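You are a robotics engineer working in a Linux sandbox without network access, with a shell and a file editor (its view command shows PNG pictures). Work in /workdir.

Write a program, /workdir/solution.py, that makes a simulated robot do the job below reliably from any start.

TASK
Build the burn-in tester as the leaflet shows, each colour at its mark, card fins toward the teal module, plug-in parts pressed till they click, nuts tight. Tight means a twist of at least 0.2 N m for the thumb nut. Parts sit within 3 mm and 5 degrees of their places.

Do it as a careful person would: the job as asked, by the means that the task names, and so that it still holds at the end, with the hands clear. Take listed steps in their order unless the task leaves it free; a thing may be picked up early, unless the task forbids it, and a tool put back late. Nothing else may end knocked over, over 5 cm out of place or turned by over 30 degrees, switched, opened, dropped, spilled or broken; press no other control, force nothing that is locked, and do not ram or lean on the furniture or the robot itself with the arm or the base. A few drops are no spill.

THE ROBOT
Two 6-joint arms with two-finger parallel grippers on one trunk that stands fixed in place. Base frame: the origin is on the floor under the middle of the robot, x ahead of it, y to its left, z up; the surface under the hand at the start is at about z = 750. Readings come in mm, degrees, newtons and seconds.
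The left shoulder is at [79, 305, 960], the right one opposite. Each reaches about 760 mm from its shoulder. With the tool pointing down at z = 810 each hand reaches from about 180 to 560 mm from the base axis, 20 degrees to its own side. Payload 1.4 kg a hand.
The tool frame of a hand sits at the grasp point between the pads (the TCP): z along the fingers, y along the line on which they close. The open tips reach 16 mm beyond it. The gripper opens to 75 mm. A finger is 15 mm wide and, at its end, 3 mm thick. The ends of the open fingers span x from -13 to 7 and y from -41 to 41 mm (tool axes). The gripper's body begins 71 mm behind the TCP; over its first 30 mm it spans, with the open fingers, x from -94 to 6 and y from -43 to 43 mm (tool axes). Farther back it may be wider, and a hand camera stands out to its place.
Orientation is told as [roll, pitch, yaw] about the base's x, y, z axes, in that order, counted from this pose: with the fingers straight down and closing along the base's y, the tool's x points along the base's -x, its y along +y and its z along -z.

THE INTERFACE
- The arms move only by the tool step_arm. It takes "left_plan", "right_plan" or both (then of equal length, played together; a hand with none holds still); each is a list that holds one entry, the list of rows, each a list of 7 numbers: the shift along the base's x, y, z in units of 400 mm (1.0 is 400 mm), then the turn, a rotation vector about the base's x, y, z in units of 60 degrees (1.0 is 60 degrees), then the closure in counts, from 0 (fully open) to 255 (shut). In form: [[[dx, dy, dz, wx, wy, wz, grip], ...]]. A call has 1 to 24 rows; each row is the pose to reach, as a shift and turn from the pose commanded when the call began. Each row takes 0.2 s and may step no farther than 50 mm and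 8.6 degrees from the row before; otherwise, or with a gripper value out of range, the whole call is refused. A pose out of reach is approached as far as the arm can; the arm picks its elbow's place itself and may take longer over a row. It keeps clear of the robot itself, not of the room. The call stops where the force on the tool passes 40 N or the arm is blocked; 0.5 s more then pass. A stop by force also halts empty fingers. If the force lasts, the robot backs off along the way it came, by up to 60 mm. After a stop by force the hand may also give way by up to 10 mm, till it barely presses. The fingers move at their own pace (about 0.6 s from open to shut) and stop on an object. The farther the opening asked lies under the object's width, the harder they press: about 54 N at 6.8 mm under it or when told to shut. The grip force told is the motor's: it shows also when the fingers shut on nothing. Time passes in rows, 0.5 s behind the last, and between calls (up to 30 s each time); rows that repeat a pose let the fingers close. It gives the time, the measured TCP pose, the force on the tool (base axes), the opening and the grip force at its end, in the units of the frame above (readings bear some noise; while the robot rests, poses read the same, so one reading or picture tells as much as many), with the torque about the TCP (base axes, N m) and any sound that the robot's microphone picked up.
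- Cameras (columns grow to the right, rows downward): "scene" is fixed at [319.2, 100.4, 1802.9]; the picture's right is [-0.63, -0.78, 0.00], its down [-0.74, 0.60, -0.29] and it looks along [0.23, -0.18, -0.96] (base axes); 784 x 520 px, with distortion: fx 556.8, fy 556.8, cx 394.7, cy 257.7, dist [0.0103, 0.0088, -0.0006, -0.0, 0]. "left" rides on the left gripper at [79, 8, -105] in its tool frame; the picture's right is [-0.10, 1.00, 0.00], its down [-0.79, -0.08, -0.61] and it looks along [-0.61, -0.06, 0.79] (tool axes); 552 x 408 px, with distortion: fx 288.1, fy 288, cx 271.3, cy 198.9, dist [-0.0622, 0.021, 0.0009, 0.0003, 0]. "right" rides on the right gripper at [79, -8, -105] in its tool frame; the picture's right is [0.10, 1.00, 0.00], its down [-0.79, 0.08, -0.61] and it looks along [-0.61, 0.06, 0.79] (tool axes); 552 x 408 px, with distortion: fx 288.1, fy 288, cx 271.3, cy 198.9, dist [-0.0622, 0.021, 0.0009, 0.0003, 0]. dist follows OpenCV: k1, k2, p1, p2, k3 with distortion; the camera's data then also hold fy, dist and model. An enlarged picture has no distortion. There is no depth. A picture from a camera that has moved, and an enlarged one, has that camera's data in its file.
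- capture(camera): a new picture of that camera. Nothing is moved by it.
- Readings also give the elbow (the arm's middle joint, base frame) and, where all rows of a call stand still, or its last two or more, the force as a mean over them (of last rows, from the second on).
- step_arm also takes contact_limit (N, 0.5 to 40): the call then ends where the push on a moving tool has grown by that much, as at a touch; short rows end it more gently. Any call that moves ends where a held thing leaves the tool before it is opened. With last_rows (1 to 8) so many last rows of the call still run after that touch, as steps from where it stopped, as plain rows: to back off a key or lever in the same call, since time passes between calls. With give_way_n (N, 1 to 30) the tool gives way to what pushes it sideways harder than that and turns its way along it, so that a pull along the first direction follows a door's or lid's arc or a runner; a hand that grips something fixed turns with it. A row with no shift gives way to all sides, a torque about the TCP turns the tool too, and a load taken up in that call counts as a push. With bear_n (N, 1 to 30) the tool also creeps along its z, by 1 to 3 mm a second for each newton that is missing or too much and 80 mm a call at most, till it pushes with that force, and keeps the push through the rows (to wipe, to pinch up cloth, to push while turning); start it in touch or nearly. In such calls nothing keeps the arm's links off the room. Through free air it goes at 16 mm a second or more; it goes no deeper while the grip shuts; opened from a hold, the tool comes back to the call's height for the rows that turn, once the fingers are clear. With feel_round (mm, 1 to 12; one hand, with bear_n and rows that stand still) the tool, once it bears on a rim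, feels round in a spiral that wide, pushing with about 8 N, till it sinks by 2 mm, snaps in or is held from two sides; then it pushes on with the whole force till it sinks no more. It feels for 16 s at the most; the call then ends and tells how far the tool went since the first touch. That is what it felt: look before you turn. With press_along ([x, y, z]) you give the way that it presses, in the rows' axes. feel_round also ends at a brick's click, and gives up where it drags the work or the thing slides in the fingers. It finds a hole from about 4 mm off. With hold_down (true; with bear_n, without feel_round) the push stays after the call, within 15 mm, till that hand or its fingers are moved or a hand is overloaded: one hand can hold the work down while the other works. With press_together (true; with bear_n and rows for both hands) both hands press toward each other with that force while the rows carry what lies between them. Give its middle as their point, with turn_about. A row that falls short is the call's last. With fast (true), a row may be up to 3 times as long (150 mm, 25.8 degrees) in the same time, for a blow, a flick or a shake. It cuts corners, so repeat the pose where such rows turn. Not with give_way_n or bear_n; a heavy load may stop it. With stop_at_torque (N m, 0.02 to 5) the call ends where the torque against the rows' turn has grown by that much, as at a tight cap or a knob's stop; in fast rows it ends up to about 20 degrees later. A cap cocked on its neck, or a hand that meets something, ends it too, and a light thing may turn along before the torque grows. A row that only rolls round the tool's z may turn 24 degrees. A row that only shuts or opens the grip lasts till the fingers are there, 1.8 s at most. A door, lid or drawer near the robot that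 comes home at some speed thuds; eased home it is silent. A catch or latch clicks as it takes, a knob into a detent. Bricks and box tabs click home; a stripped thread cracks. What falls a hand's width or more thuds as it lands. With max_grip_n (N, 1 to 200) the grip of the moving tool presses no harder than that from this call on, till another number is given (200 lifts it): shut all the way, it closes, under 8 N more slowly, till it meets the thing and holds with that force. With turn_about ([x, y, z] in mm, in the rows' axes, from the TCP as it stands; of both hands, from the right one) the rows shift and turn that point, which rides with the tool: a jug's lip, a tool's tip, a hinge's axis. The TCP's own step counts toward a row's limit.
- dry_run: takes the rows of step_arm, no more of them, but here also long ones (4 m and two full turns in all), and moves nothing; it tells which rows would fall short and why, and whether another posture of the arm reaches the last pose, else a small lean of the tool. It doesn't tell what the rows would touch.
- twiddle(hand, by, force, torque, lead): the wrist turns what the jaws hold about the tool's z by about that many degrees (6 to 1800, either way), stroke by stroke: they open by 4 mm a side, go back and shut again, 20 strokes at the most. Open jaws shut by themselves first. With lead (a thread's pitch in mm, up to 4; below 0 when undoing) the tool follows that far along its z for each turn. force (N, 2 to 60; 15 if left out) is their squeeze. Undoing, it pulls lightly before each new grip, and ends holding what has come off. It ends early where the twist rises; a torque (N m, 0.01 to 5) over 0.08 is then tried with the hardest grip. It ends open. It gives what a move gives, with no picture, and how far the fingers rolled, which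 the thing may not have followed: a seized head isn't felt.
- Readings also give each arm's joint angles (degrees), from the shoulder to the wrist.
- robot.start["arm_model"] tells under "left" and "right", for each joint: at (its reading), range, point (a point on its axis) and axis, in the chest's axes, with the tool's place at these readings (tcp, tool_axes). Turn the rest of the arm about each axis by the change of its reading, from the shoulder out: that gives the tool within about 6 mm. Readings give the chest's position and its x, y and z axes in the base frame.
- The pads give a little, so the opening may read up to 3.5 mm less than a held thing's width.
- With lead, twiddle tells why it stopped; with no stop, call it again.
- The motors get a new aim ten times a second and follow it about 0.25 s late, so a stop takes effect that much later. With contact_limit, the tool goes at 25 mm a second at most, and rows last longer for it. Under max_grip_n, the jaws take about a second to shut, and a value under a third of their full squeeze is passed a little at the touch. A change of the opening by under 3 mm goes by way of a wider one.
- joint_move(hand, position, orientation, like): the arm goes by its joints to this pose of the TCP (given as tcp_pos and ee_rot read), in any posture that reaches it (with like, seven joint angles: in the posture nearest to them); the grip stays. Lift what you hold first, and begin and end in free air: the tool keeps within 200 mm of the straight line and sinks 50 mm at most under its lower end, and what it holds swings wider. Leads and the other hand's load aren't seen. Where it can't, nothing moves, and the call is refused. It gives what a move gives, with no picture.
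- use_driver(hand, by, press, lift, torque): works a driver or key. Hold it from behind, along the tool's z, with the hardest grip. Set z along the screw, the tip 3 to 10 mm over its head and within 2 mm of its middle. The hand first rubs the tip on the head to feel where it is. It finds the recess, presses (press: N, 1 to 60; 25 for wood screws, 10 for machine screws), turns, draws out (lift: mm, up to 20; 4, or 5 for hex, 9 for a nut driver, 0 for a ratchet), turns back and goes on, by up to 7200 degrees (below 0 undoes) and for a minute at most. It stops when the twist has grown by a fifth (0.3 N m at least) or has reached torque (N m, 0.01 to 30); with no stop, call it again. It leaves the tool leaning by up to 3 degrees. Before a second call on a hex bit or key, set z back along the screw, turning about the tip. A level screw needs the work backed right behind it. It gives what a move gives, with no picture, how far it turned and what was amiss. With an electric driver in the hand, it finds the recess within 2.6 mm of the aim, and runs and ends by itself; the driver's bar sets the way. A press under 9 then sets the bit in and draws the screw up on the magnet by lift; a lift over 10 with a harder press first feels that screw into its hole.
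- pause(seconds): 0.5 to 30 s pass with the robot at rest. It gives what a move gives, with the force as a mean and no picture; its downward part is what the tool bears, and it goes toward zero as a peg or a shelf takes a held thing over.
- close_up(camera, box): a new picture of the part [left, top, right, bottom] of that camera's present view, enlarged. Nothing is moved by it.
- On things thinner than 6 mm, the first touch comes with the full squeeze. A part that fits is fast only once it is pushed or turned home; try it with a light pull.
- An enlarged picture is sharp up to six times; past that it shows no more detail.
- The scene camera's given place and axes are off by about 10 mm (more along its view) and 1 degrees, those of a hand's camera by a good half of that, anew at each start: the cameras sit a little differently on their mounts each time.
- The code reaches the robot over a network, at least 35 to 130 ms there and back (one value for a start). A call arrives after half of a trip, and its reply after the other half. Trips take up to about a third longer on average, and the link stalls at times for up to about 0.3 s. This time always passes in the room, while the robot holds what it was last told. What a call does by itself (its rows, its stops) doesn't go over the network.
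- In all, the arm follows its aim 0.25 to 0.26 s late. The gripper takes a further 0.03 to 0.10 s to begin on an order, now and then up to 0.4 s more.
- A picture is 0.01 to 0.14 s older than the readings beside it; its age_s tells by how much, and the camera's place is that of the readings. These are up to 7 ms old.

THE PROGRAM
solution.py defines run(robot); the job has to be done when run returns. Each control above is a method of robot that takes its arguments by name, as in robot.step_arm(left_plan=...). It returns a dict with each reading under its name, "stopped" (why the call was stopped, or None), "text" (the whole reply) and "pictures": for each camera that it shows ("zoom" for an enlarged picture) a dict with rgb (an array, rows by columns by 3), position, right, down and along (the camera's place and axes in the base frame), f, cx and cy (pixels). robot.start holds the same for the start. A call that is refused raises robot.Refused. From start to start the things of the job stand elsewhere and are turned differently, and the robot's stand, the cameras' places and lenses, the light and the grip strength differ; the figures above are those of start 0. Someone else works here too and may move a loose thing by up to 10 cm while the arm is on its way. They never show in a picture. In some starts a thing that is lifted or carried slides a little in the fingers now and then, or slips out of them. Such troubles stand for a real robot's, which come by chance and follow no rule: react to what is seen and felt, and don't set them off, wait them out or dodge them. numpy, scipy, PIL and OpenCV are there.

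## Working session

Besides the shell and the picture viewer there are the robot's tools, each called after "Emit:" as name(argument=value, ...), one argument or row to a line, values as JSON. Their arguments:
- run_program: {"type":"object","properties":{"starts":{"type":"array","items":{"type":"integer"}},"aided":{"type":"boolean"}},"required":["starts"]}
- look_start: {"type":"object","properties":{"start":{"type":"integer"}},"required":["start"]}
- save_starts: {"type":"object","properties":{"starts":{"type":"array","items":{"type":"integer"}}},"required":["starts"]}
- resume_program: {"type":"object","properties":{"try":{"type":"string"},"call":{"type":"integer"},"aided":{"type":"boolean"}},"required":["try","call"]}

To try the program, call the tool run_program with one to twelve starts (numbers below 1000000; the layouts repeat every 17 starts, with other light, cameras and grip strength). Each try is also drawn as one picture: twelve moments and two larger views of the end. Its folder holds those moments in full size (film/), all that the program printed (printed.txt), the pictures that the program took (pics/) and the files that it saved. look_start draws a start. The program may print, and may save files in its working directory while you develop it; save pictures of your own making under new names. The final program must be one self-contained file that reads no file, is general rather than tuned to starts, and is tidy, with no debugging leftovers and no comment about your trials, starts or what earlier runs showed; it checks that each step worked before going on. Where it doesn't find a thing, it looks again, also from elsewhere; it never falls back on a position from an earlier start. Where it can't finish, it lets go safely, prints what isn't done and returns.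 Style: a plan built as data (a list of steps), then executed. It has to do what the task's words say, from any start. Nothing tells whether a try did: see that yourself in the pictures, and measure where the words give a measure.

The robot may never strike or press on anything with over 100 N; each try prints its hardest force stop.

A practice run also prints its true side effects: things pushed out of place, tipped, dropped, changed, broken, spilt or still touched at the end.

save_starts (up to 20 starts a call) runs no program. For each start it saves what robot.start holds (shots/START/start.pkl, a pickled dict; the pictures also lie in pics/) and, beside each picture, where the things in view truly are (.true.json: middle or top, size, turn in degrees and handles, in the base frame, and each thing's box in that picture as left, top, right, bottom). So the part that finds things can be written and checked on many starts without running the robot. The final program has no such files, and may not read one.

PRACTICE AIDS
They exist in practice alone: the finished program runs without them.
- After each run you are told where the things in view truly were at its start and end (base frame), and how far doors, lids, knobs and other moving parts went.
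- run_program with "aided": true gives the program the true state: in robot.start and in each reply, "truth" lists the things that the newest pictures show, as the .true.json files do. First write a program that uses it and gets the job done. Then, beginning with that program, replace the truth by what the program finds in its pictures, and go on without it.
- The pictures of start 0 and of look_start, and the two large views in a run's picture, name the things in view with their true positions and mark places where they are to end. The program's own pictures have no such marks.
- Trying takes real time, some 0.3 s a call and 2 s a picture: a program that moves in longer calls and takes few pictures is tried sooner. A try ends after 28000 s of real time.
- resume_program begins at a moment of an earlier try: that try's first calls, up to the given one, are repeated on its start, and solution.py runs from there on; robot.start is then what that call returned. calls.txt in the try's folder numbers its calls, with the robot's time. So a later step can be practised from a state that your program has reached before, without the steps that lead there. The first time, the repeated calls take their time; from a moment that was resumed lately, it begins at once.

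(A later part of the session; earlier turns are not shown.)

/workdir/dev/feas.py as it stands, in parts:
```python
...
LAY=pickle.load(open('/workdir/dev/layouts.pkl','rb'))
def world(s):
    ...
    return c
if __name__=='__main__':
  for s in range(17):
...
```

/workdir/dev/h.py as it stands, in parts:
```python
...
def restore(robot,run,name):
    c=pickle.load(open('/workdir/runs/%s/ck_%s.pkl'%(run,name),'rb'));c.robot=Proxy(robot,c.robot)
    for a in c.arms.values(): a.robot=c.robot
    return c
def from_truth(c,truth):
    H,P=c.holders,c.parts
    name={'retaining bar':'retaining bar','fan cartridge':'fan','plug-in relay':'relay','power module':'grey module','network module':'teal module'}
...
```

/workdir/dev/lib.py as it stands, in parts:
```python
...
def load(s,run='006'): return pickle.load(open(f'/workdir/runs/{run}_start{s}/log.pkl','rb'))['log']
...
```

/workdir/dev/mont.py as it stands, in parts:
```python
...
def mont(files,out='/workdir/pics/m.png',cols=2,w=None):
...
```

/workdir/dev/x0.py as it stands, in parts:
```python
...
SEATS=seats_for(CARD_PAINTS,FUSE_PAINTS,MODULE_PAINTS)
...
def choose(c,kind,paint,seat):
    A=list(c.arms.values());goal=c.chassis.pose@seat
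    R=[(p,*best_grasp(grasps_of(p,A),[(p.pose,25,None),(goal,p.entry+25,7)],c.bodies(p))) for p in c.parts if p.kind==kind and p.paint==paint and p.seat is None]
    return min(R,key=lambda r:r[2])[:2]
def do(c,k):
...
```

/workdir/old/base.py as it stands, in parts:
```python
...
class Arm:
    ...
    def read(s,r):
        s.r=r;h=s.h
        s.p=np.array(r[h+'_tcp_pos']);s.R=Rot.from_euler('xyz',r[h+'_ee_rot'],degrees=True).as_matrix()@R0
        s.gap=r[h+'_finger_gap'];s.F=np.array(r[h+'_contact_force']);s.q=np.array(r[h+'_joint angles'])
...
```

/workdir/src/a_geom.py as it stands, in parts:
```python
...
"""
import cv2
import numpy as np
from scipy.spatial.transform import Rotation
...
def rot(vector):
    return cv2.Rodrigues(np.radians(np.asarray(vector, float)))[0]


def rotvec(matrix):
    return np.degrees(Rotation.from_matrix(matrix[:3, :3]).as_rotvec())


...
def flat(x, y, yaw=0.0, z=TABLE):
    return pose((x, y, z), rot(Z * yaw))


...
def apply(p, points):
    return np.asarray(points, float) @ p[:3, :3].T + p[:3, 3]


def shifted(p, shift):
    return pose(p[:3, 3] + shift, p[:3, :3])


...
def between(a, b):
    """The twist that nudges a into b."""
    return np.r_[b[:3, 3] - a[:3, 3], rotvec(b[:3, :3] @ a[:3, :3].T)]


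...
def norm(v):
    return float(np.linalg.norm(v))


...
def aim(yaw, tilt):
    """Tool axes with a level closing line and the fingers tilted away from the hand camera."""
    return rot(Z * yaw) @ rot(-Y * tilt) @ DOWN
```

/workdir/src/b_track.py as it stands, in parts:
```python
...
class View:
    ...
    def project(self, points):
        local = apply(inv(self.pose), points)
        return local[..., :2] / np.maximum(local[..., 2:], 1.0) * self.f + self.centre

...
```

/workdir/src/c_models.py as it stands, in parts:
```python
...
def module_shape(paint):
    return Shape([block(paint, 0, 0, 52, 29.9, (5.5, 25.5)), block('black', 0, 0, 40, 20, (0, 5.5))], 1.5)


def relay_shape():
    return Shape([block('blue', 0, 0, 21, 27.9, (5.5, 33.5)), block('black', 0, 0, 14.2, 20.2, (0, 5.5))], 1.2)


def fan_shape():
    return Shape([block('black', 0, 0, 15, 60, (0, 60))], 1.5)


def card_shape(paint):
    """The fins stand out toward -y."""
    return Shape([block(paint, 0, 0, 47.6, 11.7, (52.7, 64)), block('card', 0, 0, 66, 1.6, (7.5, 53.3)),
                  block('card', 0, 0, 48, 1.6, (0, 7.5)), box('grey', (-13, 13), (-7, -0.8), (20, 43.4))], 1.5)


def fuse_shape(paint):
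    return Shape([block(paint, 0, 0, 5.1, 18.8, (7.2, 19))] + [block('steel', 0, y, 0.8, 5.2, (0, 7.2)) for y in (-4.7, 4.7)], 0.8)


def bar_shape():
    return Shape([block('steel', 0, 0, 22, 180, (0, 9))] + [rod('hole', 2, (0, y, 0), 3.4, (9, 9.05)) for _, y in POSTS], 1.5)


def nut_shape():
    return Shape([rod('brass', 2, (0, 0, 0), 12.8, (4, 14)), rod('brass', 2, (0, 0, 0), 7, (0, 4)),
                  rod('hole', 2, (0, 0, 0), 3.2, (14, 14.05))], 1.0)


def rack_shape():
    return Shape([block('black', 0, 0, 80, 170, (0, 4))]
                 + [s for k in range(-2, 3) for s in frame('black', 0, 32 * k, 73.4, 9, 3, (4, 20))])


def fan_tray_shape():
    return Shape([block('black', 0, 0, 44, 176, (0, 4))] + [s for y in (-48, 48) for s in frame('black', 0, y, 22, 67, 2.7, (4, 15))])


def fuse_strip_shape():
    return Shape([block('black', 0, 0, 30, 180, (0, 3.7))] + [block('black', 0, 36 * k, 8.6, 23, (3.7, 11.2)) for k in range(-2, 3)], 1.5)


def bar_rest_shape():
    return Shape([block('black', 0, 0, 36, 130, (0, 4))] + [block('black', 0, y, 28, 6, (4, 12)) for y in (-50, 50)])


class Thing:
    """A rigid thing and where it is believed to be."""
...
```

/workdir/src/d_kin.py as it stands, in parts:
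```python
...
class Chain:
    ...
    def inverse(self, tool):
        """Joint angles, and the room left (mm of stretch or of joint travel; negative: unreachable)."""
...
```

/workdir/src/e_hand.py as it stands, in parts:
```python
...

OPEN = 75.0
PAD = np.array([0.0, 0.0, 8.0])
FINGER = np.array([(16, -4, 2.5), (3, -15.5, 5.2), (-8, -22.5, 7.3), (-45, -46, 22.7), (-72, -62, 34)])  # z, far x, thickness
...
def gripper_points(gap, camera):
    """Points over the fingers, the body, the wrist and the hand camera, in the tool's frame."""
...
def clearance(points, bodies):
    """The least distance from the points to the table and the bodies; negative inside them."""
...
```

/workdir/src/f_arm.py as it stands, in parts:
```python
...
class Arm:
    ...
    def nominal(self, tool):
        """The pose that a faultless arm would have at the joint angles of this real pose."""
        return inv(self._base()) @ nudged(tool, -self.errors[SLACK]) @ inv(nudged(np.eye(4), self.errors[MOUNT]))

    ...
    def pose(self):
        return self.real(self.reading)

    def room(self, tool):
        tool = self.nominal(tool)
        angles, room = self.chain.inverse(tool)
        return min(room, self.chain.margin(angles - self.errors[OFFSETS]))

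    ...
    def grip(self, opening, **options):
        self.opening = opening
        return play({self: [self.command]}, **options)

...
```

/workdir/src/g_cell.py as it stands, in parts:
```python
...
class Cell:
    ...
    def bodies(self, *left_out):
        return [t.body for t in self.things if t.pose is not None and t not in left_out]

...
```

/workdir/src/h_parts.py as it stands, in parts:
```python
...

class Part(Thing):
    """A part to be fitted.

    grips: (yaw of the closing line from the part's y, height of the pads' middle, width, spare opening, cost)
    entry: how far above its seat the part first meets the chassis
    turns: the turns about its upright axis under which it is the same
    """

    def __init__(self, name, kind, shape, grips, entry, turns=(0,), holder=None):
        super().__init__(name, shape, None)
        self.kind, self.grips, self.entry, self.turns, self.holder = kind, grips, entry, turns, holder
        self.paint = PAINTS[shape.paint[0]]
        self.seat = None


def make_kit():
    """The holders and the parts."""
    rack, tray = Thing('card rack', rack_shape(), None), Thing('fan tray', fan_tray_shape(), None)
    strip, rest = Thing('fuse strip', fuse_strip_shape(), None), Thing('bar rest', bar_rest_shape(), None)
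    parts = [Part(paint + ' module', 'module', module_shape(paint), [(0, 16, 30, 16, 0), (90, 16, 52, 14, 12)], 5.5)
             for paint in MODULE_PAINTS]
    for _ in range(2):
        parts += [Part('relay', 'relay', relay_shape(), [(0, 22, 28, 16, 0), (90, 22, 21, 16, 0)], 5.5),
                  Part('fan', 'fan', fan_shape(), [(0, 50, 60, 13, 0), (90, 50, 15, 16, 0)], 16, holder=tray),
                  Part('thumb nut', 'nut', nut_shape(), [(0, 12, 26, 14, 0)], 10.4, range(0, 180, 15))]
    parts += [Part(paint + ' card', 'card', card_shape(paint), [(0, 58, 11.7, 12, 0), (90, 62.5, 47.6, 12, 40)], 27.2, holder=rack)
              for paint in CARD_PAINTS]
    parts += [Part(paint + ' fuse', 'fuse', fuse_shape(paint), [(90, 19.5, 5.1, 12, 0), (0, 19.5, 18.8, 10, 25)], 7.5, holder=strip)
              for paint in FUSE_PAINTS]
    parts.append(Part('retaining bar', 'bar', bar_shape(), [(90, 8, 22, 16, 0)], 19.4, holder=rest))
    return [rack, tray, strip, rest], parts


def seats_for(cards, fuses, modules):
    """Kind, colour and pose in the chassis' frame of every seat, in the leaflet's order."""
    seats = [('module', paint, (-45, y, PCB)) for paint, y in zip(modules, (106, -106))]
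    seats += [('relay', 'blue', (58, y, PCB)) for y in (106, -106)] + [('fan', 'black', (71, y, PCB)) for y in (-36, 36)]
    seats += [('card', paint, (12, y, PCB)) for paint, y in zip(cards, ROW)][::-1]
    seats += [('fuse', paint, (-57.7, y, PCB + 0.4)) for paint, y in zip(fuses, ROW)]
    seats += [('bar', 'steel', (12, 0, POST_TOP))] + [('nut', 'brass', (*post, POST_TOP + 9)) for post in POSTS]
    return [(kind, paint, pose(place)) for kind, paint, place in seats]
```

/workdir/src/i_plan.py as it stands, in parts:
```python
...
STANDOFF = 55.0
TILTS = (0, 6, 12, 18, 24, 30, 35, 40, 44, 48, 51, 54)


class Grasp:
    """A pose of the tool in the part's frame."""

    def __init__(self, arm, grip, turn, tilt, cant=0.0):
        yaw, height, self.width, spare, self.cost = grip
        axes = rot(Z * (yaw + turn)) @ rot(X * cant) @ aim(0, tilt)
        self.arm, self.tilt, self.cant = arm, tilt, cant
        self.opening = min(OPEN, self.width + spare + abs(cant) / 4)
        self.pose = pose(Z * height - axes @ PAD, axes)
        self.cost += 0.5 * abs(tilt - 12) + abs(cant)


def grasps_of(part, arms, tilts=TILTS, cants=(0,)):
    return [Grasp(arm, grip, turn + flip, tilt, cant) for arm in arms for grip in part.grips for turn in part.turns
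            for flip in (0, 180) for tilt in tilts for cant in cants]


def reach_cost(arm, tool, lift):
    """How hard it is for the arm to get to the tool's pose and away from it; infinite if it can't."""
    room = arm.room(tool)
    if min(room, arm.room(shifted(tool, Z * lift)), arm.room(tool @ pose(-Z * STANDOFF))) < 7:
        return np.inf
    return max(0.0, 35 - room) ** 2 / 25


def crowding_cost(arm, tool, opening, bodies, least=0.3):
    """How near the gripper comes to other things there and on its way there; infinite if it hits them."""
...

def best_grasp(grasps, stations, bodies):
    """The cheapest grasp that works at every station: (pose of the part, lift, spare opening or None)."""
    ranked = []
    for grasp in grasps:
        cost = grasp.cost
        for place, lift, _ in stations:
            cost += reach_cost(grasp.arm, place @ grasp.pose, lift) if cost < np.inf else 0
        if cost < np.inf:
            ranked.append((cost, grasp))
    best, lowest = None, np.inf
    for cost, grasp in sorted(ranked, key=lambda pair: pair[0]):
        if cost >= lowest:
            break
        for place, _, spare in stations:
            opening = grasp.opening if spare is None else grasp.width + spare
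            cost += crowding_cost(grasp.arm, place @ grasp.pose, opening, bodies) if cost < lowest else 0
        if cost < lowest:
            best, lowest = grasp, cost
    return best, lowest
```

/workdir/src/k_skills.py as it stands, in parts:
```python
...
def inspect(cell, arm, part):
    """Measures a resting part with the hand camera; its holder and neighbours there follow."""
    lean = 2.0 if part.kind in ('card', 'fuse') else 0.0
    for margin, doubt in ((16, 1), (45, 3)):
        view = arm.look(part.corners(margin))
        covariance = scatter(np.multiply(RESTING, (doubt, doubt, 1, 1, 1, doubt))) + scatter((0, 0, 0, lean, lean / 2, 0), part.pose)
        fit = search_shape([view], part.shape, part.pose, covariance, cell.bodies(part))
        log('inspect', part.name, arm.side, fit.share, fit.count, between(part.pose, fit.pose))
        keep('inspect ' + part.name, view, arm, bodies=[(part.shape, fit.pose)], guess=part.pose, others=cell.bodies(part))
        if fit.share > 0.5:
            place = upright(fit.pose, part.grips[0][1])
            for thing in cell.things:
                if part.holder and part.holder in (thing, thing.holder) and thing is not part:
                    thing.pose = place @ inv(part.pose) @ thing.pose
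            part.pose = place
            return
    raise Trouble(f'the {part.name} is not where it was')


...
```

Emit:
resume_program(
  try="013_start0",
  call=165,
  aided=true,
)

```text
start 0: the program ran to its end; ended at 628 s after 302 calls; force stops 0; side effects: none; picture: runs/015_start0/film.png
truly, at the start (base frame, mm): retaining bar middle [696.0, -336.0, 766.0], turned -83.0 degrees; fan cartridge middle [590.0, 283.0, 784.0], turned -56.0 degrees; fan cartridge middle [643.0, 203.0, 784.0], turned -56.0 degrees; plug-in relay middle [554.0, -280.0, 767.0], turned -127.0 degrees; plug-in relay middle [562.0, -387.0, 767.0], turned -125.0 degrees; power module middle [614.0, -304.0, 763.0], turned -98.0 degrees; network module middle [619.0, -240.0, 763.0], turned -76.0 degrees; red computer card middle [474.0, 170.0, 786.0], turned -90.0 degrees; yellow computer card middle [473.0, 106.0, 786.0], turned -90.0 degrees; green computer card middle [474.0, 234.0, 786.0], turned -90.0 degrees; white computer card middle [473.0, 138.0, 786.0], turned -90.0 degrees; orange computer card middle [474.0, 202.0, 786.0], turned -90.0 degrees; purple blade fuse middle [479.0, -288.0, 764.0], turned -109.0 degrees; orange blade fuse middle [491.0, -254.0, 764.0], turned -109.0 degrees; orange blade fuse middle [467.0, -322.0, 764.0], turned -109.0 degrees; purple blade fuse middle [444.0, -391.0, 764.0], turned -109.0 degrees
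truly, at the end (base frame, mm): retaining bar middle [696.0, -336.0, 766.0], turned -83.0 degrees; fan cartridge middle [485.0, -82.0, 793.0], turned -91.0 degrees; fan cartridge middle [487.0, -11.0, 793.0], turned -91.0 degrees; plug-in relay middle [475.0, 59.0, 780.0], turned -91.0 degrees; plug-in relay middle [471.0, -152.0, 780.0], turned -91.0 degrees; power module middle [372.0, 61.0, 776.0], turned -91.0 degrees; network module middle [368.0, -151.0, 776.0], turned -91.0 degrees; red computer card middle [428.0, 6.0, 797.0], turned -91.0 degrees; yellow computer card middle [427.0, -20.0, 797.0], turned -91.0 degrees; green computer card middle [427.0, -46.0, 797.0], turned -91.0 degrees; white computer card middle [427.0, -72.0, 797.0], turned -91.0 degrees; orange computer card middle [426.0, -98.0, 797.0], turned -91.0 degrees; purple blade fuse middle [358.0, 8.0, 774.0], turned -92.0 degrees; orange blade fuse middle [357.0, -19.0, 773.0], turned -91.0 degrees; orange blade fuse middle [357.0, -44.0, 773.0], turned -91.0 degrees; purple blade fuse middle [356.0, -71.0, 773.0], turned -91.0 degrees
```

```bash
cd /workdir; grep -E "==|settled|RESULT|SEATED|in hand|FAILED| in \[" runs/015_start0/log.txt | cut -c1-140
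```

```text
   1 ==  5 fan left 15 40
  21  in hand 0.91 43 [-0.7 -0.5 0.0 0.6 0.1 -0.4]
  28  in hand 0.64 47 [-0.2 -0.1 0.6 0.2 -0.1 -0.1]
  39  settled [0.0 0.0 0.0] [-0.5 -1.9 20.2 -0.1 0.1 -0.3]
  42  in [0.3 -3.8 15.5 -0.7 -0.3 0.2] [4.0 -0.8 5.8]
  50  settled [0.0 0.0 0.0] [0.2 -1.6 20.5 -0.2 -0.2 0.1]
  53  in [1.0 -2.5 15.4 -0.2 -0.2 0.1] [0.0 1.1 4.0]
  58  settled [0.0 0.0 0.0] [-0.7 0.4 19.1 0.1 0.3 0.1]
  61  in [1.1 -1.6 15.5 -0.5 -0.5 -0.0] [0.2 -0.5 4.4]
  68  settled [0.8 0.0 0.0] [1.1 -0.0 19.9 0.0 0.1 -0.1]
  71  in [1.5 -1.4 14.7 -0.5 -0.0 0.2] [-7.2 3.4 4.4]
  76  in hand 0.52 39 [-0.2 0.3 0.8 -0.1 -0.0 0.2]
  86  settled [0.4 1.2 0.0] [1.0 2.3 19.0 0.0 0.1 0.2]
  90  in [-0.5 1.5 13.0 0.0 0.1 -0.1] [-5.6 3.0 4.9]
  96  settled [0.4 1.2 0.0] [-0.4 0.9 19.3 -0.2 0.1 -0.1]
 100  in [-1.1 2.4 9.8 0.7 -0.1 0.0] [1.0 -0.5 2.5]
 118  SEATED fan 0.77 [0.1 0.4 0.4 0.0 -0.1 0.1]
 118  RESULT 5 [('fan cartridge', [486.0, -11.0, 793.0], -91.0, 0)]
 118 ==  6 orange card left 11.70 24
 144  in hand 0.88 78 [0.4 0.2 2.2 0.1 0.3 0.1]
 151  in hand 0.93 81 [-0.5 -0.2 0.7 0.2 0.1 0.1]
 161  settled [0.0 0.0 0.0] [-0.1 -0.0 30.1 -0.1 -0.1 0.0]
 164  in [-1.7 -1.8 20.2 -0.0 0.0 -0.1] [-0.8 1.0 1.5]
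 182  SEATED orange card 0.86 [-0.6 0.3 3.8 -0.5 -0.7 -0.0]
 182  RESULT 0 [('orange computer card', [426.0, -98.0, 797.0], -91.0, 0)]
 182 ==  7 white card left 11.70 18
 200  in hand 0.96 80 [-0.1 1.7 -0.6 -1.1 -0.5 0.3]
 206  in hand 0.86 68 [-0.2 -0.1 1.3 0.0 0.4 -0.0]
 215  settled [0.0 0.0 0.0] [0.2 0.1 30.8 -0.0 -0.0 0.0]
 218  in [-2.1 0.1 22.0 0.1 0.3 -0.1] [1.2 -1.1 3.2]
 234  SEATED white card 0.93 [-0.3 0.0 2.4 -0.5 0.9 -0.2]
 234  RESULT 0 [('white computer card', [427.0, -72.0, 797.0], -91.0, 1)]
 234 ==  8 green card left 11.70 12
 251  in hand 0.98 90 [-0.9 1.1 2.0 -0.9 0.2 0.4]
 257  in hand 0.76 62 [-0.3 -0.0 0.5 -0.1 0.1 0.1]
 262  settled [0.0 0.0 0.0] [0.0 0.3 30.8 0.1 -0.0 -0.2]
 265  in [0.8 0.3 20.6 -0.0 0.1 0.1] [-2.1 0.6 1.9]
 282  SEATED green card 0.87 [-0.7 0.2 5.0 -0.9 -0.9 0.1]
 282  RESULT 0 [('green computer card', [427.0, -46.0, 797.0], -91.0, 1)]
 282 ==  9 yellow card left 11.70 12
 297  in hand 0.91 83 [-0.7 0.7 0.5 -0.4 -0.1 0.2]
 304  in hand 0.69 51 [-0.0 0.0 -0.0 -0.2 -0.0 0.2]
 314  settled [0.0 0.0 0.0] [1.4 0.8 31.4 -0.1 -0.0 0.3]
 318  in [2.1 1.7 18.3 0.2 0.0 -0.1] [2.0 -3.0 6.0]
 331  SEATED yellow card 0.92 [-0.2 0.1 2.2 -0.4 0.0 -0.3]
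 331  RESULT 0 [('yellow computer card', [427.0, -20.0, 797.0], -91.0, 0)]
 331 ==  10 red card left 11.70 12
 343  in hand 0.88 81 [-1.1 1.2 1.4 -0.9 0.1 0.4]
 348  in hand 0.79 64 [-0.6 -0.0 0.5 -0.1 -0.2 0.2]
 358  settled [0.0 0.0 0.0] [0.9 -0.8 31.8 -0.1 -0.3 -0.1]
 360  in [-1.1 -1.6 19.8 -0.0 0.2 0.1] [8.6 -5.0 2.5]
 373  SEATED red card 0.95 [-0.2 -0.1 3.2 -1.1 -0.2 -0.1]
 373  RESULT 0 [('red computer card', [428.0, 6.0, 797.0], -91.0, 1)]
 373 ==  11 purple fuse right 5.10 12
 390  in hand 1.00 23 [-0.1 -0.1 -0.3 -0.1 0.0 -0.0]
 395  in hand 0.78 29 [0.3 0.1 -0.5 0.5 0.0 0.1]
 408  settled [0.0 0.0 0.0] [-0.4 0.8 11.0 0.1 -0.2 0.3]
 419  SEATED purple fuse 1.00 [-0.7 0.6 -0.1 0.0 0.2 -1.1]
 419  RESULT 0 [('purple blade fuse', [358.0, 8.0, 773.0], -92.0, 0)]
 419 ==  12 orange fuse right 5.10 12
 430  in hand 0.96 46 [0.5 -0.1 -0.3 0.0 0.0 -0.1]
 435  in hand 0.85 35 [0.2 0.2 -0.3 0.4 -0.0 0.1]
 448  settled [0.0 0.0 0.0] [-1.7 -0.5 10.8 -0.2 0.3 -0.0]
 459  SEATED orange fuse 1.00 [-0.9 0.1 0.1 0.0 1.5 -0.1]
 459  RESULT 0 [('orange blade fuse', [357.0, -18.0, 773.0], -91.0, 0)]
 460 ==  13 orange fuse right 5.10 12
 471  in hand 0.89 34 [0.1 0.1 -0.4 0.0 0.0 0.0]
 477  in hand 0.75 27 [0.0 -0.0 0.1 0.1 -0.1 0.0]
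 484  settled [0.0 0.0 0.0] [-0.0 -0.2 9.9 -0.1 0.1 -0.2]
 497  SEATED orange fuse 0.98 [-0.9 0.3 0.3 0.4 2.1 -1.0]
 497  RESULT 0 [('orange blade fuse', [357.0, -44.0, 773.0], -92.0, 0)]
 497 ==  14 purple fuse right 5.10 12
 509  in hand 0.71 24 [0.7 0.1 0.3 -0.0 0.0 0.0]
 514  in hand 0.71 30 [1.1 0.0 -0.3 0.2 0.1 0.0]
 524  settled [0.0 0.0 0.0] [-0.2 -0.3 10.2 -0.0 -0.2 0.1]
 537  SEATED purple fuse 0.97 [-0.9 0.5 -0.9 -0.1 1.3 -0.6]
 537  RESULT 0 [('purple blade fuse', [356.0, -71.0, 773.0], -91.0, 0)]
 537 ==  15 orange fuse right 5.10 12
 549  in hand 0.90 27 [0.1 0.3 -0.2 -0.1 0.0 0.1]
 554  in hand 0.83 35 [0.1 -0.2 -0.1 0.2 0.1 -0.0]
 565  settled [0.0 0.0 0.0] [-0.5 1.0 10.6 0.1 0.1 0.1]
 579  SEATED orange fuse 0.88 [-0.9 0.1 0.4 0.5 1.7 -0.7]
 579  RESULT 0 []
```

View /workdir/runs/015_start0/film.png

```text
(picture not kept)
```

```bash
cd /workdir; grep CHECKPOINT runs/015_start0/log.txt | tail -2; cd dev; cat > top.py <<'E'
from feas import *
def ortho(v,x=(150,900),y=(-700,500),s=.55,z=TABLE):
    g=np.mgrid[x[1]:x[0]:-1/s,y[1]:y[0]:-1/s];P=np.dstack([g[0],g[1],g[0]*0+z]);px=v.project(P).astype(np.float32)
    return cv2.remap(v.rgb,px[...,0],px[...,1],cv2.INTER_CUBIC)[...,::-1].copy()
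if __name__=='__main__':
    ims=[]
    for s in map(int,sys.argv[1:]):
        c=world(s);v=c.scene;v.pose=LAY[s]['camera'];im=ortho(v,s=.43)
        for x in range(200,900,100): cv2.putText(im,str(x),(0,int((900-x)*.43)),0,.35,(0,0,255),1);cv2.line(im,(0,int((900-x)*.43)),(12,int((900-x)*.43)),(0,0,255))
        for y in range(-600,500,200): cv2.putText(im,'|'+str(y),(int((500-y)*.43),10),0,.35,(0,0,255),1)
        cv2.putText(im,str(s),(470,310),0,.7,(0,255,255),2);ims.append(im)
    mont(ims,cols=3)
    a=c.arms['right'];print(a.chain.wrist_in_tool,a.chain.range,a.chain.base)
E
python top.py 0 1 2 3 4 5 6 7 8 9 10 11
```

```text
 537 CHECKPOINT 14 442
 579 CHECKPOINT 15 467
[ -43.91    0.04 -166.3 ] [[-148.  173.]
 [ -88.  118.]
 [   2.  175.]
 [ -88.   88.]
 [   2.  178.]
 [-118.  118.]] [  60. -300.]
```

View /workdir/pics/m.png

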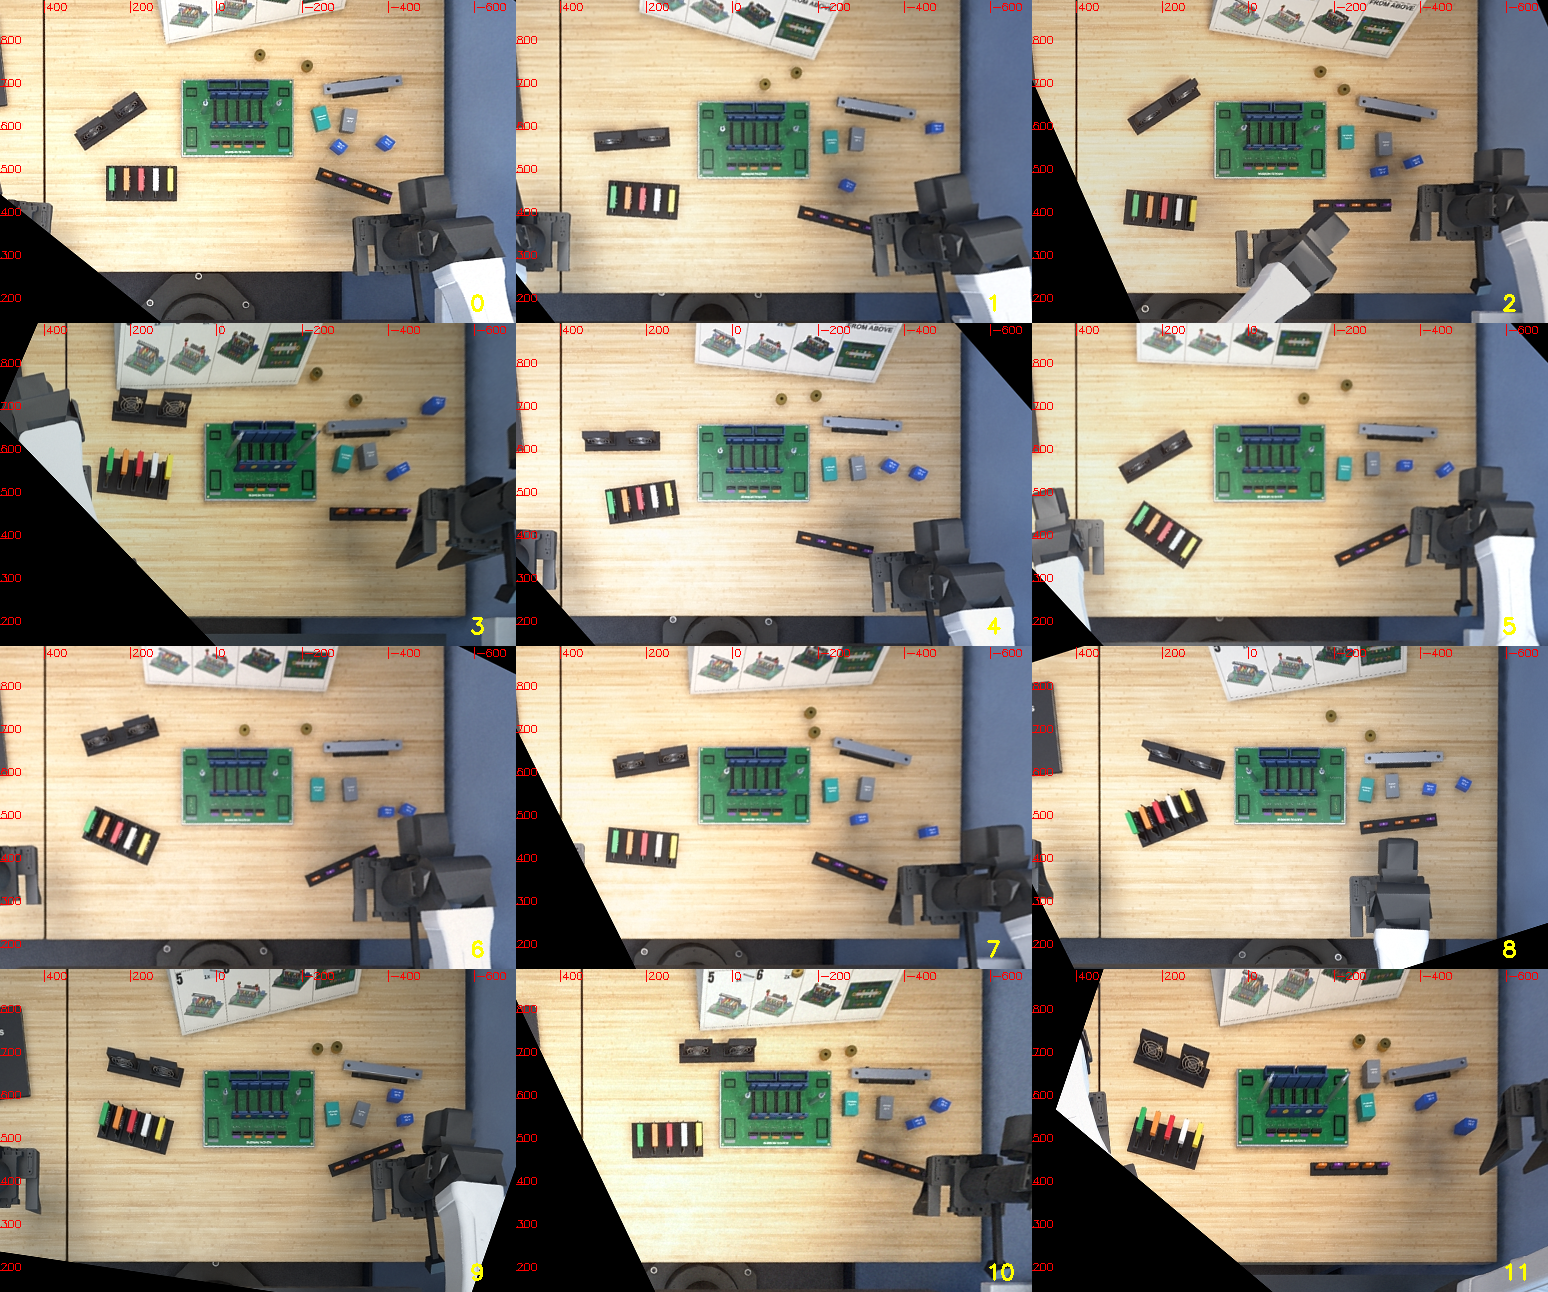

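```bash
cd /workdir; python - <<'E'
s=open('src/i_plan.py').read()
s+='''

def workable(grasps, station, bodies, count):
    """The cheapest few grasps that work at the station."""
    found = []
    while len(found) < count:
        grasp = best_grasp([g for g in grasps if not any(g.like(f) for f in found)], [station], bodies)[0]
        if grasp is None:
            break
        found.append(grasp)
    return found


def free_spots(part, bodies, near):
    """Places on the front of the bench with room round them for the part, the nearest first."""
    spots = np.mgrid[320:561:30, -430:351:30].reshape(2, -1).T
    low, high = part.shape.low[:2] - 28, part.shape.high[:2] + 28
    footprint = np.mgrid[low[0]:high[0]:6j, low[1]:high[1]:12j, 10:11].reshape(3, -1).T
    for spot in sorted(spots, key=lambda spot: norm(spot - near)):
        places = [flat(*spot, yaw) for yaw in range(0, 360, 15)]
        yield [place for place in places if apply(place, footprint)[:, 0].min() > 270
               and clearance(apply(place, footprint), bodies) > 8]


def plan_staging(part, arms, goal, bodies):
    """A grasp that takes the part and a place to set it down from which another grasp takes it to the goal."""
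    origin = (part.pose, 25, None)
    firsts = workable(grasps_of(part, arms, STEEP_TILTS, part.cants), origin, bodies, 4)
    seconds = workable(grasps_of(part, arms, part.tilts), goal, bodies, 8)
    if firsts and seconds:
        bases = [grasps[0].arm.chain.base for grasps in (firsts, seconds)]
        for places in free_spots(part, bodies, np.mean(bases, axis=0) * (0, 1) + (380, 0)):
            options = []
            for place in places:
                first, cost = best_grasp(firsts, [origin, (place, 25, None)], bodies)
                if first:
                    options.append((cost + best_grasp(seconds, [(place, 25, None), goal], bodies)[1], first, place))
            cost, first, place = min(options, key=lambda option: option[0], default=(np.inf, None, None))
            if cost < np.inf:
                return first, place
    return None, None
'''
s=s.replace('''TILTS = (0, 6, 12, 18, 24, 30, 35, 40, 44, 48, 51, 54)
''','''STEEP_TILTS = (*TILTS, 58, 62, 66, 70)
''')
s=s.replace('''        self.cost += 0.5 * abs(tilt - 12) + abs(cant)
''','''        self.cost += 0.5 * abs(tilt - 12) + abs(cant)

    def like(self, other):
        return self.arm is other.arm and norm(rotvec(self.pose @ inv(other.pose))) < 10
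''')
open('src/i_plan.py','w').write(s)
s=open('src/h_parts.py').read()
s=s.replace('''class Part(Thing):''','''TILTS = (0, 6, 12, 18, 24, 30, 35, 40, 44, 48, 51, 54)


class Part(Thing):''')
s=s.replace('''        self.seat = None
''','''        self.tilts = (0,) if kind == 'nut' else TILTS
        self.cants = (0, -10, 10, -20, 20, -27, 27, -34, 34, -40, 40) if kind == 'bar' else (0, -10, 10) if kind == 'nut' else (0,)
        self.seat = None
''')
s=s.replace("[(90, 8, 22, 16, 0)]","[(90, 6, 22, 16, 0), (90, 10.5, 22, 16, 5)]").replace("(90, 50, 15, 16, 0)","(90, 50, 15, 16, 15)").replace("(12, y, PCB))","(12, y, PCB + 1.4))").replace("27.2, holder=rack","25.8, holder=rack")
open('src/h_parts.py','w').write(s)
E
cd dev; cat > st1.py <<'E'
from x0 import *
class R: start=None;Refused=Exception
c=pickle.load(open('/workdir/runs/015_start0/ck_15.pkl','rb'))
from feas import LAY
H,P=make_kit();bar=P[-1];bar.pose=c.parts[-1].pose;c.parts[-1].pose=None;A=list(c.arms.values())
t=time.time();g,pl=plan_staging(bar,A,(c.chassis.pose@SEATS[16][2],45,7),c.bodies());print(g.arm.side,g.tilt,g.cant,g.cost,between(flat(0,0),pl),time.time()-t)
goal=c.chassis.pose@SEATS[16][2]
g,cost=best_grasp(grasps_of(bar,A,cants=bar.cants),[(bar.pose,25,None),(goal,45,7)],c.bodies());print('direct',g and (g.arm.side,g.tilt,g.cant),cost)
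for n in LAY[0]['nuts']:
  for k in (17,18):
    nut=[p for p in P if p.kind=='nut'][0];nut.pose=flat(*n)
    t=time.time();g,pl=plan_staging(nut,A,(c.chassis.pose@SEATS[k][2],35,7),c.bodies());print(n,g and (g.arm.side,g.tilt,g.cant,g.cost,between(flat(0,0),pl)),time.time()-t)
E
python st1.py
```

```text
Traceback (most recent call last):
  File "/workdir/dev/st1.py", line 6, in <module>
    t=time.time();g,pl=plan_staging(bar,A,(c.chassis.pose@SEATS[16][2],45,7),c.bodies());print(g.arm.side,g.tilt,g.cant,g.cost,between(flat(0,0),pl),time.time()-t)
                                                                                               ^^^^^
AttributeError: 'NoneType' object has no attribute 'arm'
```

```bash
cd /workdir/dev; cat > st1.py <<'E'
from x0 import *
c=pickle.load(open('/workdir/runs/015_start0/ck_15.pkl','rb'))
from feas import LAY
H,P=make_kit();bar=P[-1];bar.pose=c.parts[-1].pose;c.parts[-1].pose=None;A=list(c.arms.values())
goal=c.chassis.pose@SEATS[16][2];B=c.bodies()
print(between(flat(0,0),bar.pose),between(flat(0,0),goal),[a.errors[6:12] for a in A])
for g in workable(grasps_of(bar,A,STEEP_TILTS,bar.cants),(bar.pose,25,None),B,4): print('first',g.arm.side,g.tilt,g.cant,g.cost)
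for g in workable(grasps_of(bar,A),(goal,45,7),B,8): print('second',g.arm.side,g.tilt,g.cant,g.cost)
for g in grasps_of(bar,A[1:],(0,12,24),bar.cants)[:66]:
    t=bar.pose@g.pose;a=g.arm
    if a.room(t)>-10: print(g.tilt,g.cant,a.room(t),a.room(shifted(t,Z*25)),a.room(t@pose(-Z*55)),a.chain.inverse(a.nominal(t))[0],crowding_cost(a,t,g.opening,B))
E
python st1.py
```

```text
[ 696. -336.   12.    0.    0.    7.] [418.69 -47.11  79.6    0.     0.    -1.39] [array([ 0.21,  0.54, -0.15,  2.19,  0.69, -2.49]), array([ 0.21,  0.7 , -0.17,  2.51,  0.64, -2.3 ])]
first right 0 -27 38.0
second right 12 0 5.0
second left 18 0 8.0
second right 0 0 11.0
second right 24 0 11.0
second left 30 0 14.0
second right 35 0 16.5
second left 40 0 19.0
second right 48 0 23.0
0 -27 16.75140565862904 14.703958627344718 36.005924196563456 [ -0.3   73.06  43.03  37.59  86.59 -96.38] inf
0 -34 43.149261136883126 41.796208605093454 69.889964890496 [ -0.54  66.01  60.95  19.76  85.71 -96.1 ] inf
0 -40 63.796267960719774 63.241467898365215 87.17175781032472 [ -0.74  62.87  71.34   6.54  84.97 -95.75] inf
12 -27 10.099777529442122 7.77973089074311 25.212921399303582 [  -4.12   75.64   36.46   43.96   73.09 -100.2 ] inf
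12 -34 37.20769608693854 35.55578612180187 59.3531583576181 [ -4.5   66.99  57.53  24.56  71.72 -99.84] inf
12 -40 58.558521190037084 57.68622982377536 67.17694649483866 [ -4.82  63.34  68.88  10.84  70.55 -99.37] inf
24 -27 -4.498467899135562 -6.750580226881198 4.081094546970235 [  -7.81   86.86   13.75   59.79   60.   -105.07] inf
24 -34 22.29144373662143 20.653350263507775 36.892876357254295 [  -8.3    71.85   47.56   34.05   58.15 -104.71] inf
24 -40 43.59082009038053 42.67612567850091 41.25709276898937 [  -8.71   66.94   61.19   19.25   56.57 -104.16] inf
0 27 -3.5568154702719994 -5.576917954059354 14.928981370288056 [-9.07 87.39 13.75 53.61 82.44 75.66] inf
0 34 22.242107629792145 20.870964375969834 47.81004409346855 [-9.59 72.47 47.52 27.96 80.48 76.2 ] inf
0 40 42.51118514295456 41.88531688228733 74.05478287612135 [-10.02  67.88  60.59  13.61  78.83  76.88] inf
12 27 10.78306809004647 8.548191741899245 31.29567639153987 [-5.5  75.46 37.22 39.38 95.75 78.94] inf
12 34 37.331720026951075 35.78577104314485 65.21268509517051 [-5.92 67.19 57.61 20.48 94.23 79.42] inf
12 40 58.09923964277266 57.34490299913983 92.21703622435427 [-6.28 63.71 68.65  7.11 92.96 80.  ] inf
24 27 18.181326132808806 16.063040411799477 38.03488352510658 [ -1.7   72.3   44.26  34.21 109.4   81.95] inf
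24 34 44.53271276480956 43.121764275316764 71.52489637506079 [ -2.    65.51  61.71  16.76 108.36  82.34] inf
24 40 65.07426336099059 64.47136282838733 98.11694720910441 [ -2.25  62.48  71.93   3.79 107.49  82.8 ] inf
```

```bash
cd /workdir; python - <<'E'
s=open('src/i_plan.py').read()
a=s.index('        yaw, height, self.width');b=s.index('    def like')
s=s[:a]+'''        axes = rot(Z * (grip.yaw + turn)) @ rot(X * cant) @ aim(0, tilt)
        self.arm, self.tilt, self.cant, self.width = arm, tilt, cant, grip.width
        self.opening = min(OPEN, grip.width + grip.spare)
        self.pose = pose(Z * grip.height - axes[:, 2] * (TIP - grip.depth), axes)
        self.cost = grip.cost + 0.5 * abs(tilt - 12) + abs(cant)

'''+s[b:]
s=s.replace('''def grasps_of(part, arms, tilts=TILTS, cants=(0,)):
    return [Grasp(arm, grip, turn + flip, tilt, cant) for arm in arms for grip in part.grips for turn in part.turns
            for flip in (0, 180) for tilt in tilts for cant in cants]''','''def grasps_of(part, arms, exact=True):
    """The grasps that are good for fitting the part or, if not exact, at least for moving it."""
    return [Grasp(arm, grip, turn + flip, tilt, cant) for arm in arms for grip in part.grips for turn in part.turns
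            for flip in (0, 180) for tilt in (part.tilts if exact else STEEP_TILTS)
            for cant in grip.cants if not (exact and cant)]''')
s=s.replace("grasps_of(part, arms, STEEP_TILTS, part.cants)","grasps_of(part, arms, False)").replace("grasps_of(part, arms, part.tilts)","grasps_of(part, arms)")
open('src/i_plan.py','w').write(s)
s=open('src/e_hand.py').read()
s=s.replace("OPEN = 75.0\n","OPEN, TIP = 75.0, 16.0\n")
open('src/e_hand.py','w').write(s)
s=open('src/a_geom.py').read()
s=s.replace("import cv2\n","from collections import namedtuple\n\nimport cv2\n")
open('src/a_geom.py','w').write(s)
s=open('src/h_parts.py').read()
a=s.index('TILTS = ');b=s.index('def seats_for')
s=s[:a]+'''TILTS = (0, 6, 12, 18, 24, 30, 35, 40, 44, 48, 51, 54)

# yaw of the closing line from the part's y, height of the gripped point, width there, spare opening,
# cost, how far the tips reach past the point, and by how much the closing line may slope
Grip = namedtuple('Grip', 'yaw height width spare cost depth cants', defaults=(0, 8, (0,)))
GRIPS = {
    'module': [Grip(0, 16, 30, 16), Grip(90, 16, 52, 14, 12)],
    'relay': [Grip(0, 22, 28, 16), Grip(90, 22, 21, 16)],
    'fan': [Grip(0, 50, 60, 13), Grip(90, 50, 15, 16, 15)],
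    'card': [Grip(0, 58, 11.7, 12), Grip(90, 62.5, 47.6, 12, 40)],
    'fuse': [Grip(90, 19.5, 5.1, 12), Grip(0, 19.5, 18.8, 10, 25)],
    'bar': [Grip(90, 6, 22, 16), Grip(90, 9.5, 22, 16, 5), Grip(90, 4.5, 23, 8, 0, 4, (-34, -30, -26, -20, 20, 26, 30, 34))],
    'nut': [Grip(0, 9, 25.6, 14, 0, 6, (0, -10, 10))]}


class Part(Thing):
    """A part to be fitted; entry is how far above its seat it first meets the chassis."""

    def __init__(self, name, kind, shape, entry, holder=None):
        super().__init__(name, shape, None)
        self.kind, self.grips, self.entry, self.holder = kind, GRIPS[kind], entry, holder
        self.paint = PAINTS[shape.paint[0]]
        self.turns, self.tilts = (range(0, 180, 15), (0,)) if kind == 'nut' else ((0,), TILTS)
        self.seat = None


def make_kit():
    """The holders and the parts."""
    rack, tray = Thing('card rack', rack_shape(), None), Thing('fan tray', fan_tray_shape(), None)
    strip, rest = Thing('fuse strip', fuse_strip_shape(), None), Thing('bar rest', bar_rest_shape(), None)
    parts = [Part(paint + ' module', 'module', module_shape(paint), 5.5) for paint in MODULE_PAINTS]
    for _ in range(2):
        parts += [Part('relay', 'relay', relay_shape(), 5.5), Part('fan', 'fan', fan_shape(), 16, tray),
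                  Part('thumb nut', 'nut', nut_shape(), 10.4)]
    parts += [Part(paint + ' card', 'card', card_shape(paint), 25.8, rack) for paint in CARD_PAINTS]
    parts += [Part(paint + ' fuse', 'fuse', fuse_shape(paint), 7.5, strip) for paint in FUSE_PAINTS]
    parts.append(Part('retaining bar', 'bar', bar_shape(), 19.4, rest))
    return [rack, tray, strip, rest], parts


'''+s[b:]
open('src/h_parts.py','w').write(s)
s=open('src/k_skills.py').read()
s=s.replace("part.grips[0][1]","part.grips[0].height")
open('src/k_skills.py','w').write(s)
s=open('dev/h.py').read()
s=s.replace("    for a in c.arms.values(): a.robot=c.robot\n","""    for a in c.arms.values(): a.robot=c.robot
    for p,q in zip(c.parts,make_kit()[1]):
        for k in('grips','entry','turns','tilts','shape'): setattr(p,k,getattr(q,k))
""")
open('dev/h.py','w').write(s)
E
cd dev; cat > st1.py <<'E'
from x0 import *
c=pickle.load(open('/workdir/runs/015_start0/ck_15.pkl','rb'))
from feas import LAY
H,P=make_kit();bar=P[-1];bar.pose=c.parts[-1].pose;c.parts[-1].pose=None;A=list(c.arms.values())
goal=c.chassis.pose@SEATS[16][2];B=c.bodies()
t=time.time();g,pl=plan_staging(bar,A,(goal,45,7),c.bodies());print(g and (g.arm.side,g.tilt,g.cant,g.cost,between(flat(0,0),pl)),time.time()-t)
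for n in LAY[0]['nuts']:
  for k in (17,18):
    nut=[p for p in P if p.kind=='nut'][0];nut.pose=flat(*n)
    t=time.time();g,pl=plan_staging(nut,A,(c.chassis.pose@SEATS[k][2],35,7),c.bodies());print(n,g and (g.arm.side,g.tilt,g.cant,g.cost,between(flat(0,0),pl)),time.time()-t)
E
python st1.py
```

```text
None 7.3067333698272705
(np.float64(742.0), np.float64(-209.0)) ('right', 51, 0, 19.5, array([350., 140.,   0.,   0.,   0.,   0.])) 8.244483947753906
(np.float64(742.0), np.float64(-209.0)) ('right', 51, 0, 19.5, array([ 380., -310.,    0.,    0.,    0.,   60.])) 6.598736524581909
(np.float64(767.0), np.float64(-101.0)) None 1.9962947368621826
(np.float64(767.0), np.float64(-101.0)) None 2.1538009643554688
```

```bash
cd /workdir; python - <<'E'
s=open('src/i_plan.py').read()
a=s.index('def best_grasp');b=s.index('def free_spots')
s=s[:a]+'''def rank(grasps, stations, bodies):
    """Cost and grasp, cheapest first, of those that work at every station."""
    queue = [(grasp.cost, k, 0) for k, grasp in enumerate(grasps)]
    heapq.heapify(queue)
    while queue:
        cost, k, checks = heapq.heappop(queue)
        grasp, station = grasps[k], stations[checks % len(stations)]
        tool = station.pose @ grasp.pose
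        if checks == 2 * len(stations):
            yield cost, grasp
            continue
        if checks < len(stations):
            cost += reach_cost(grasp.arm, tool, station.lift)
        else:
            cost += crowding_cost(grasp.arm, tool, min(grasp.opening, grasp.width + station.spare), bodies)
        if cost < np.inf:
            heapq.heappush(queue, (cost, k, checks + 1))


def best_grasp(grasps, stations, bodies):
    return next(rank(grasps, stations, bodies), (np.inf, None))


def workable(grasps, station, bodies, count):
    """The cheapest few grasps, unlike each other, that work at the station."""
    found = []
    for _, grasp in rank(grasps, [station], bodies):
        if not any(map(grasp.like, found)):
            found.append(grasp)
        if len(found) == count:
            break
    return found


'''+s[b:]
s=s.replace("origin = (part.pose, 25, None)","origin = Station(part.pose)").replace("first, cost = best_grasp(firsts, [origin, (place, 25, None)], bodies)","cost, first = best_grasp(firsts, [origin, Station(place)], bodies)").replace("best_grasp(seconds, [(place, 25, None), goal], bodies)[1]","best_grasp(seconds, [Station(place), goal], bodies)[0]")
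s=s.replace('''

class Grasp:''','''
# a pose of a part, how far it is lifted from there, and by how much the fingers open there at the most
Station = namedtuple('Station', 'pose lift spare', defaults=(25, OPEN))


class Grasp:''')
open('src/i_plan.py','w').write(s)
s=open('src/a_geom.py').read()
s=s.replace("from collections","import heapq\nfrom collections")
open('src/a_geom.py','w').write(s)
s=open('dev/x0.py').read()
s=s.replace("[(p.pose,25,None),(goal,p.entry+25,7)]","[Station(p.pose),Station(goal,p.entry+25,7)]").replace("return min(R,key=lambda r:r[2])[:2]","return min(R,key=lambda r:r[1])[::2]")
open('dev/x0.py','w').write(s)
E
cd dev; cat > st1.py <<'E'
from x0 import *
c=pickle.load(open('/workdir/runs/015_start0/ck_15.pkl','rb'))
from feas import LAY
H,P=make_kit();bar=P[-1];bar.pose=c.parts[-1].pose;c.parts[-1].pose=None;A=list(c.arms.values())
goal=c.chassis.pose@SEATS[16][2];B=c.bodies()
for g in grasps_of(bar,A[1:],False):
    t=bar.pose@g.pose;a=g.arm
    if a.room(t)>5 and g.tilt<13:
        p=gripper_points(g.opening,a.camera);print(g.tilt,g.cant,round(a.room(t)),crowding_cost(a,t,g.opening,B),clearance(apply(t,p),B),clearance(apply(t,p),[]))
E
python st1.py
```

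```text
0 -34 45 inf -0.8816225526935568 3.118377447306443
0 -30 30 inf 0.03589838486220742 4.035898384862207
0 -26 14 4.4575704822002535 1.0141431725999155 5.0141431725999155
6 -34 43 inf -1.383404475131215 2.616595524868785
6 -30 28 inf -0.4882707316851338 3.511729268314866
6 -26 12 6.089578316431812 0.47014056118939607 4.470140561189396
12 -34 39 inf -1.8433563332931726 2.1566436667068274
12 -30 24 inf -0.9687435194967975 3.0312564805032025
12 -26 7 inf -0.028512341146779363 3.9714876588532206
0 30 10 inf 0.03589838486220742 4.035898384862207
0 34 24 inf -0.8816225526935568 3.118377447306443
6 30 18 inf -0.4882707316851338 3.511729268314866
6 34 33 inf -1.383404475131215 2.616595524868785
12 26 9 inf -0.028512341146779363 3.9714876588532206
12 30 24 inf -0.9687435194967975 3.0312564805032025
12 34 40 inf -1.8433563332931726 2.1566436667068274
```

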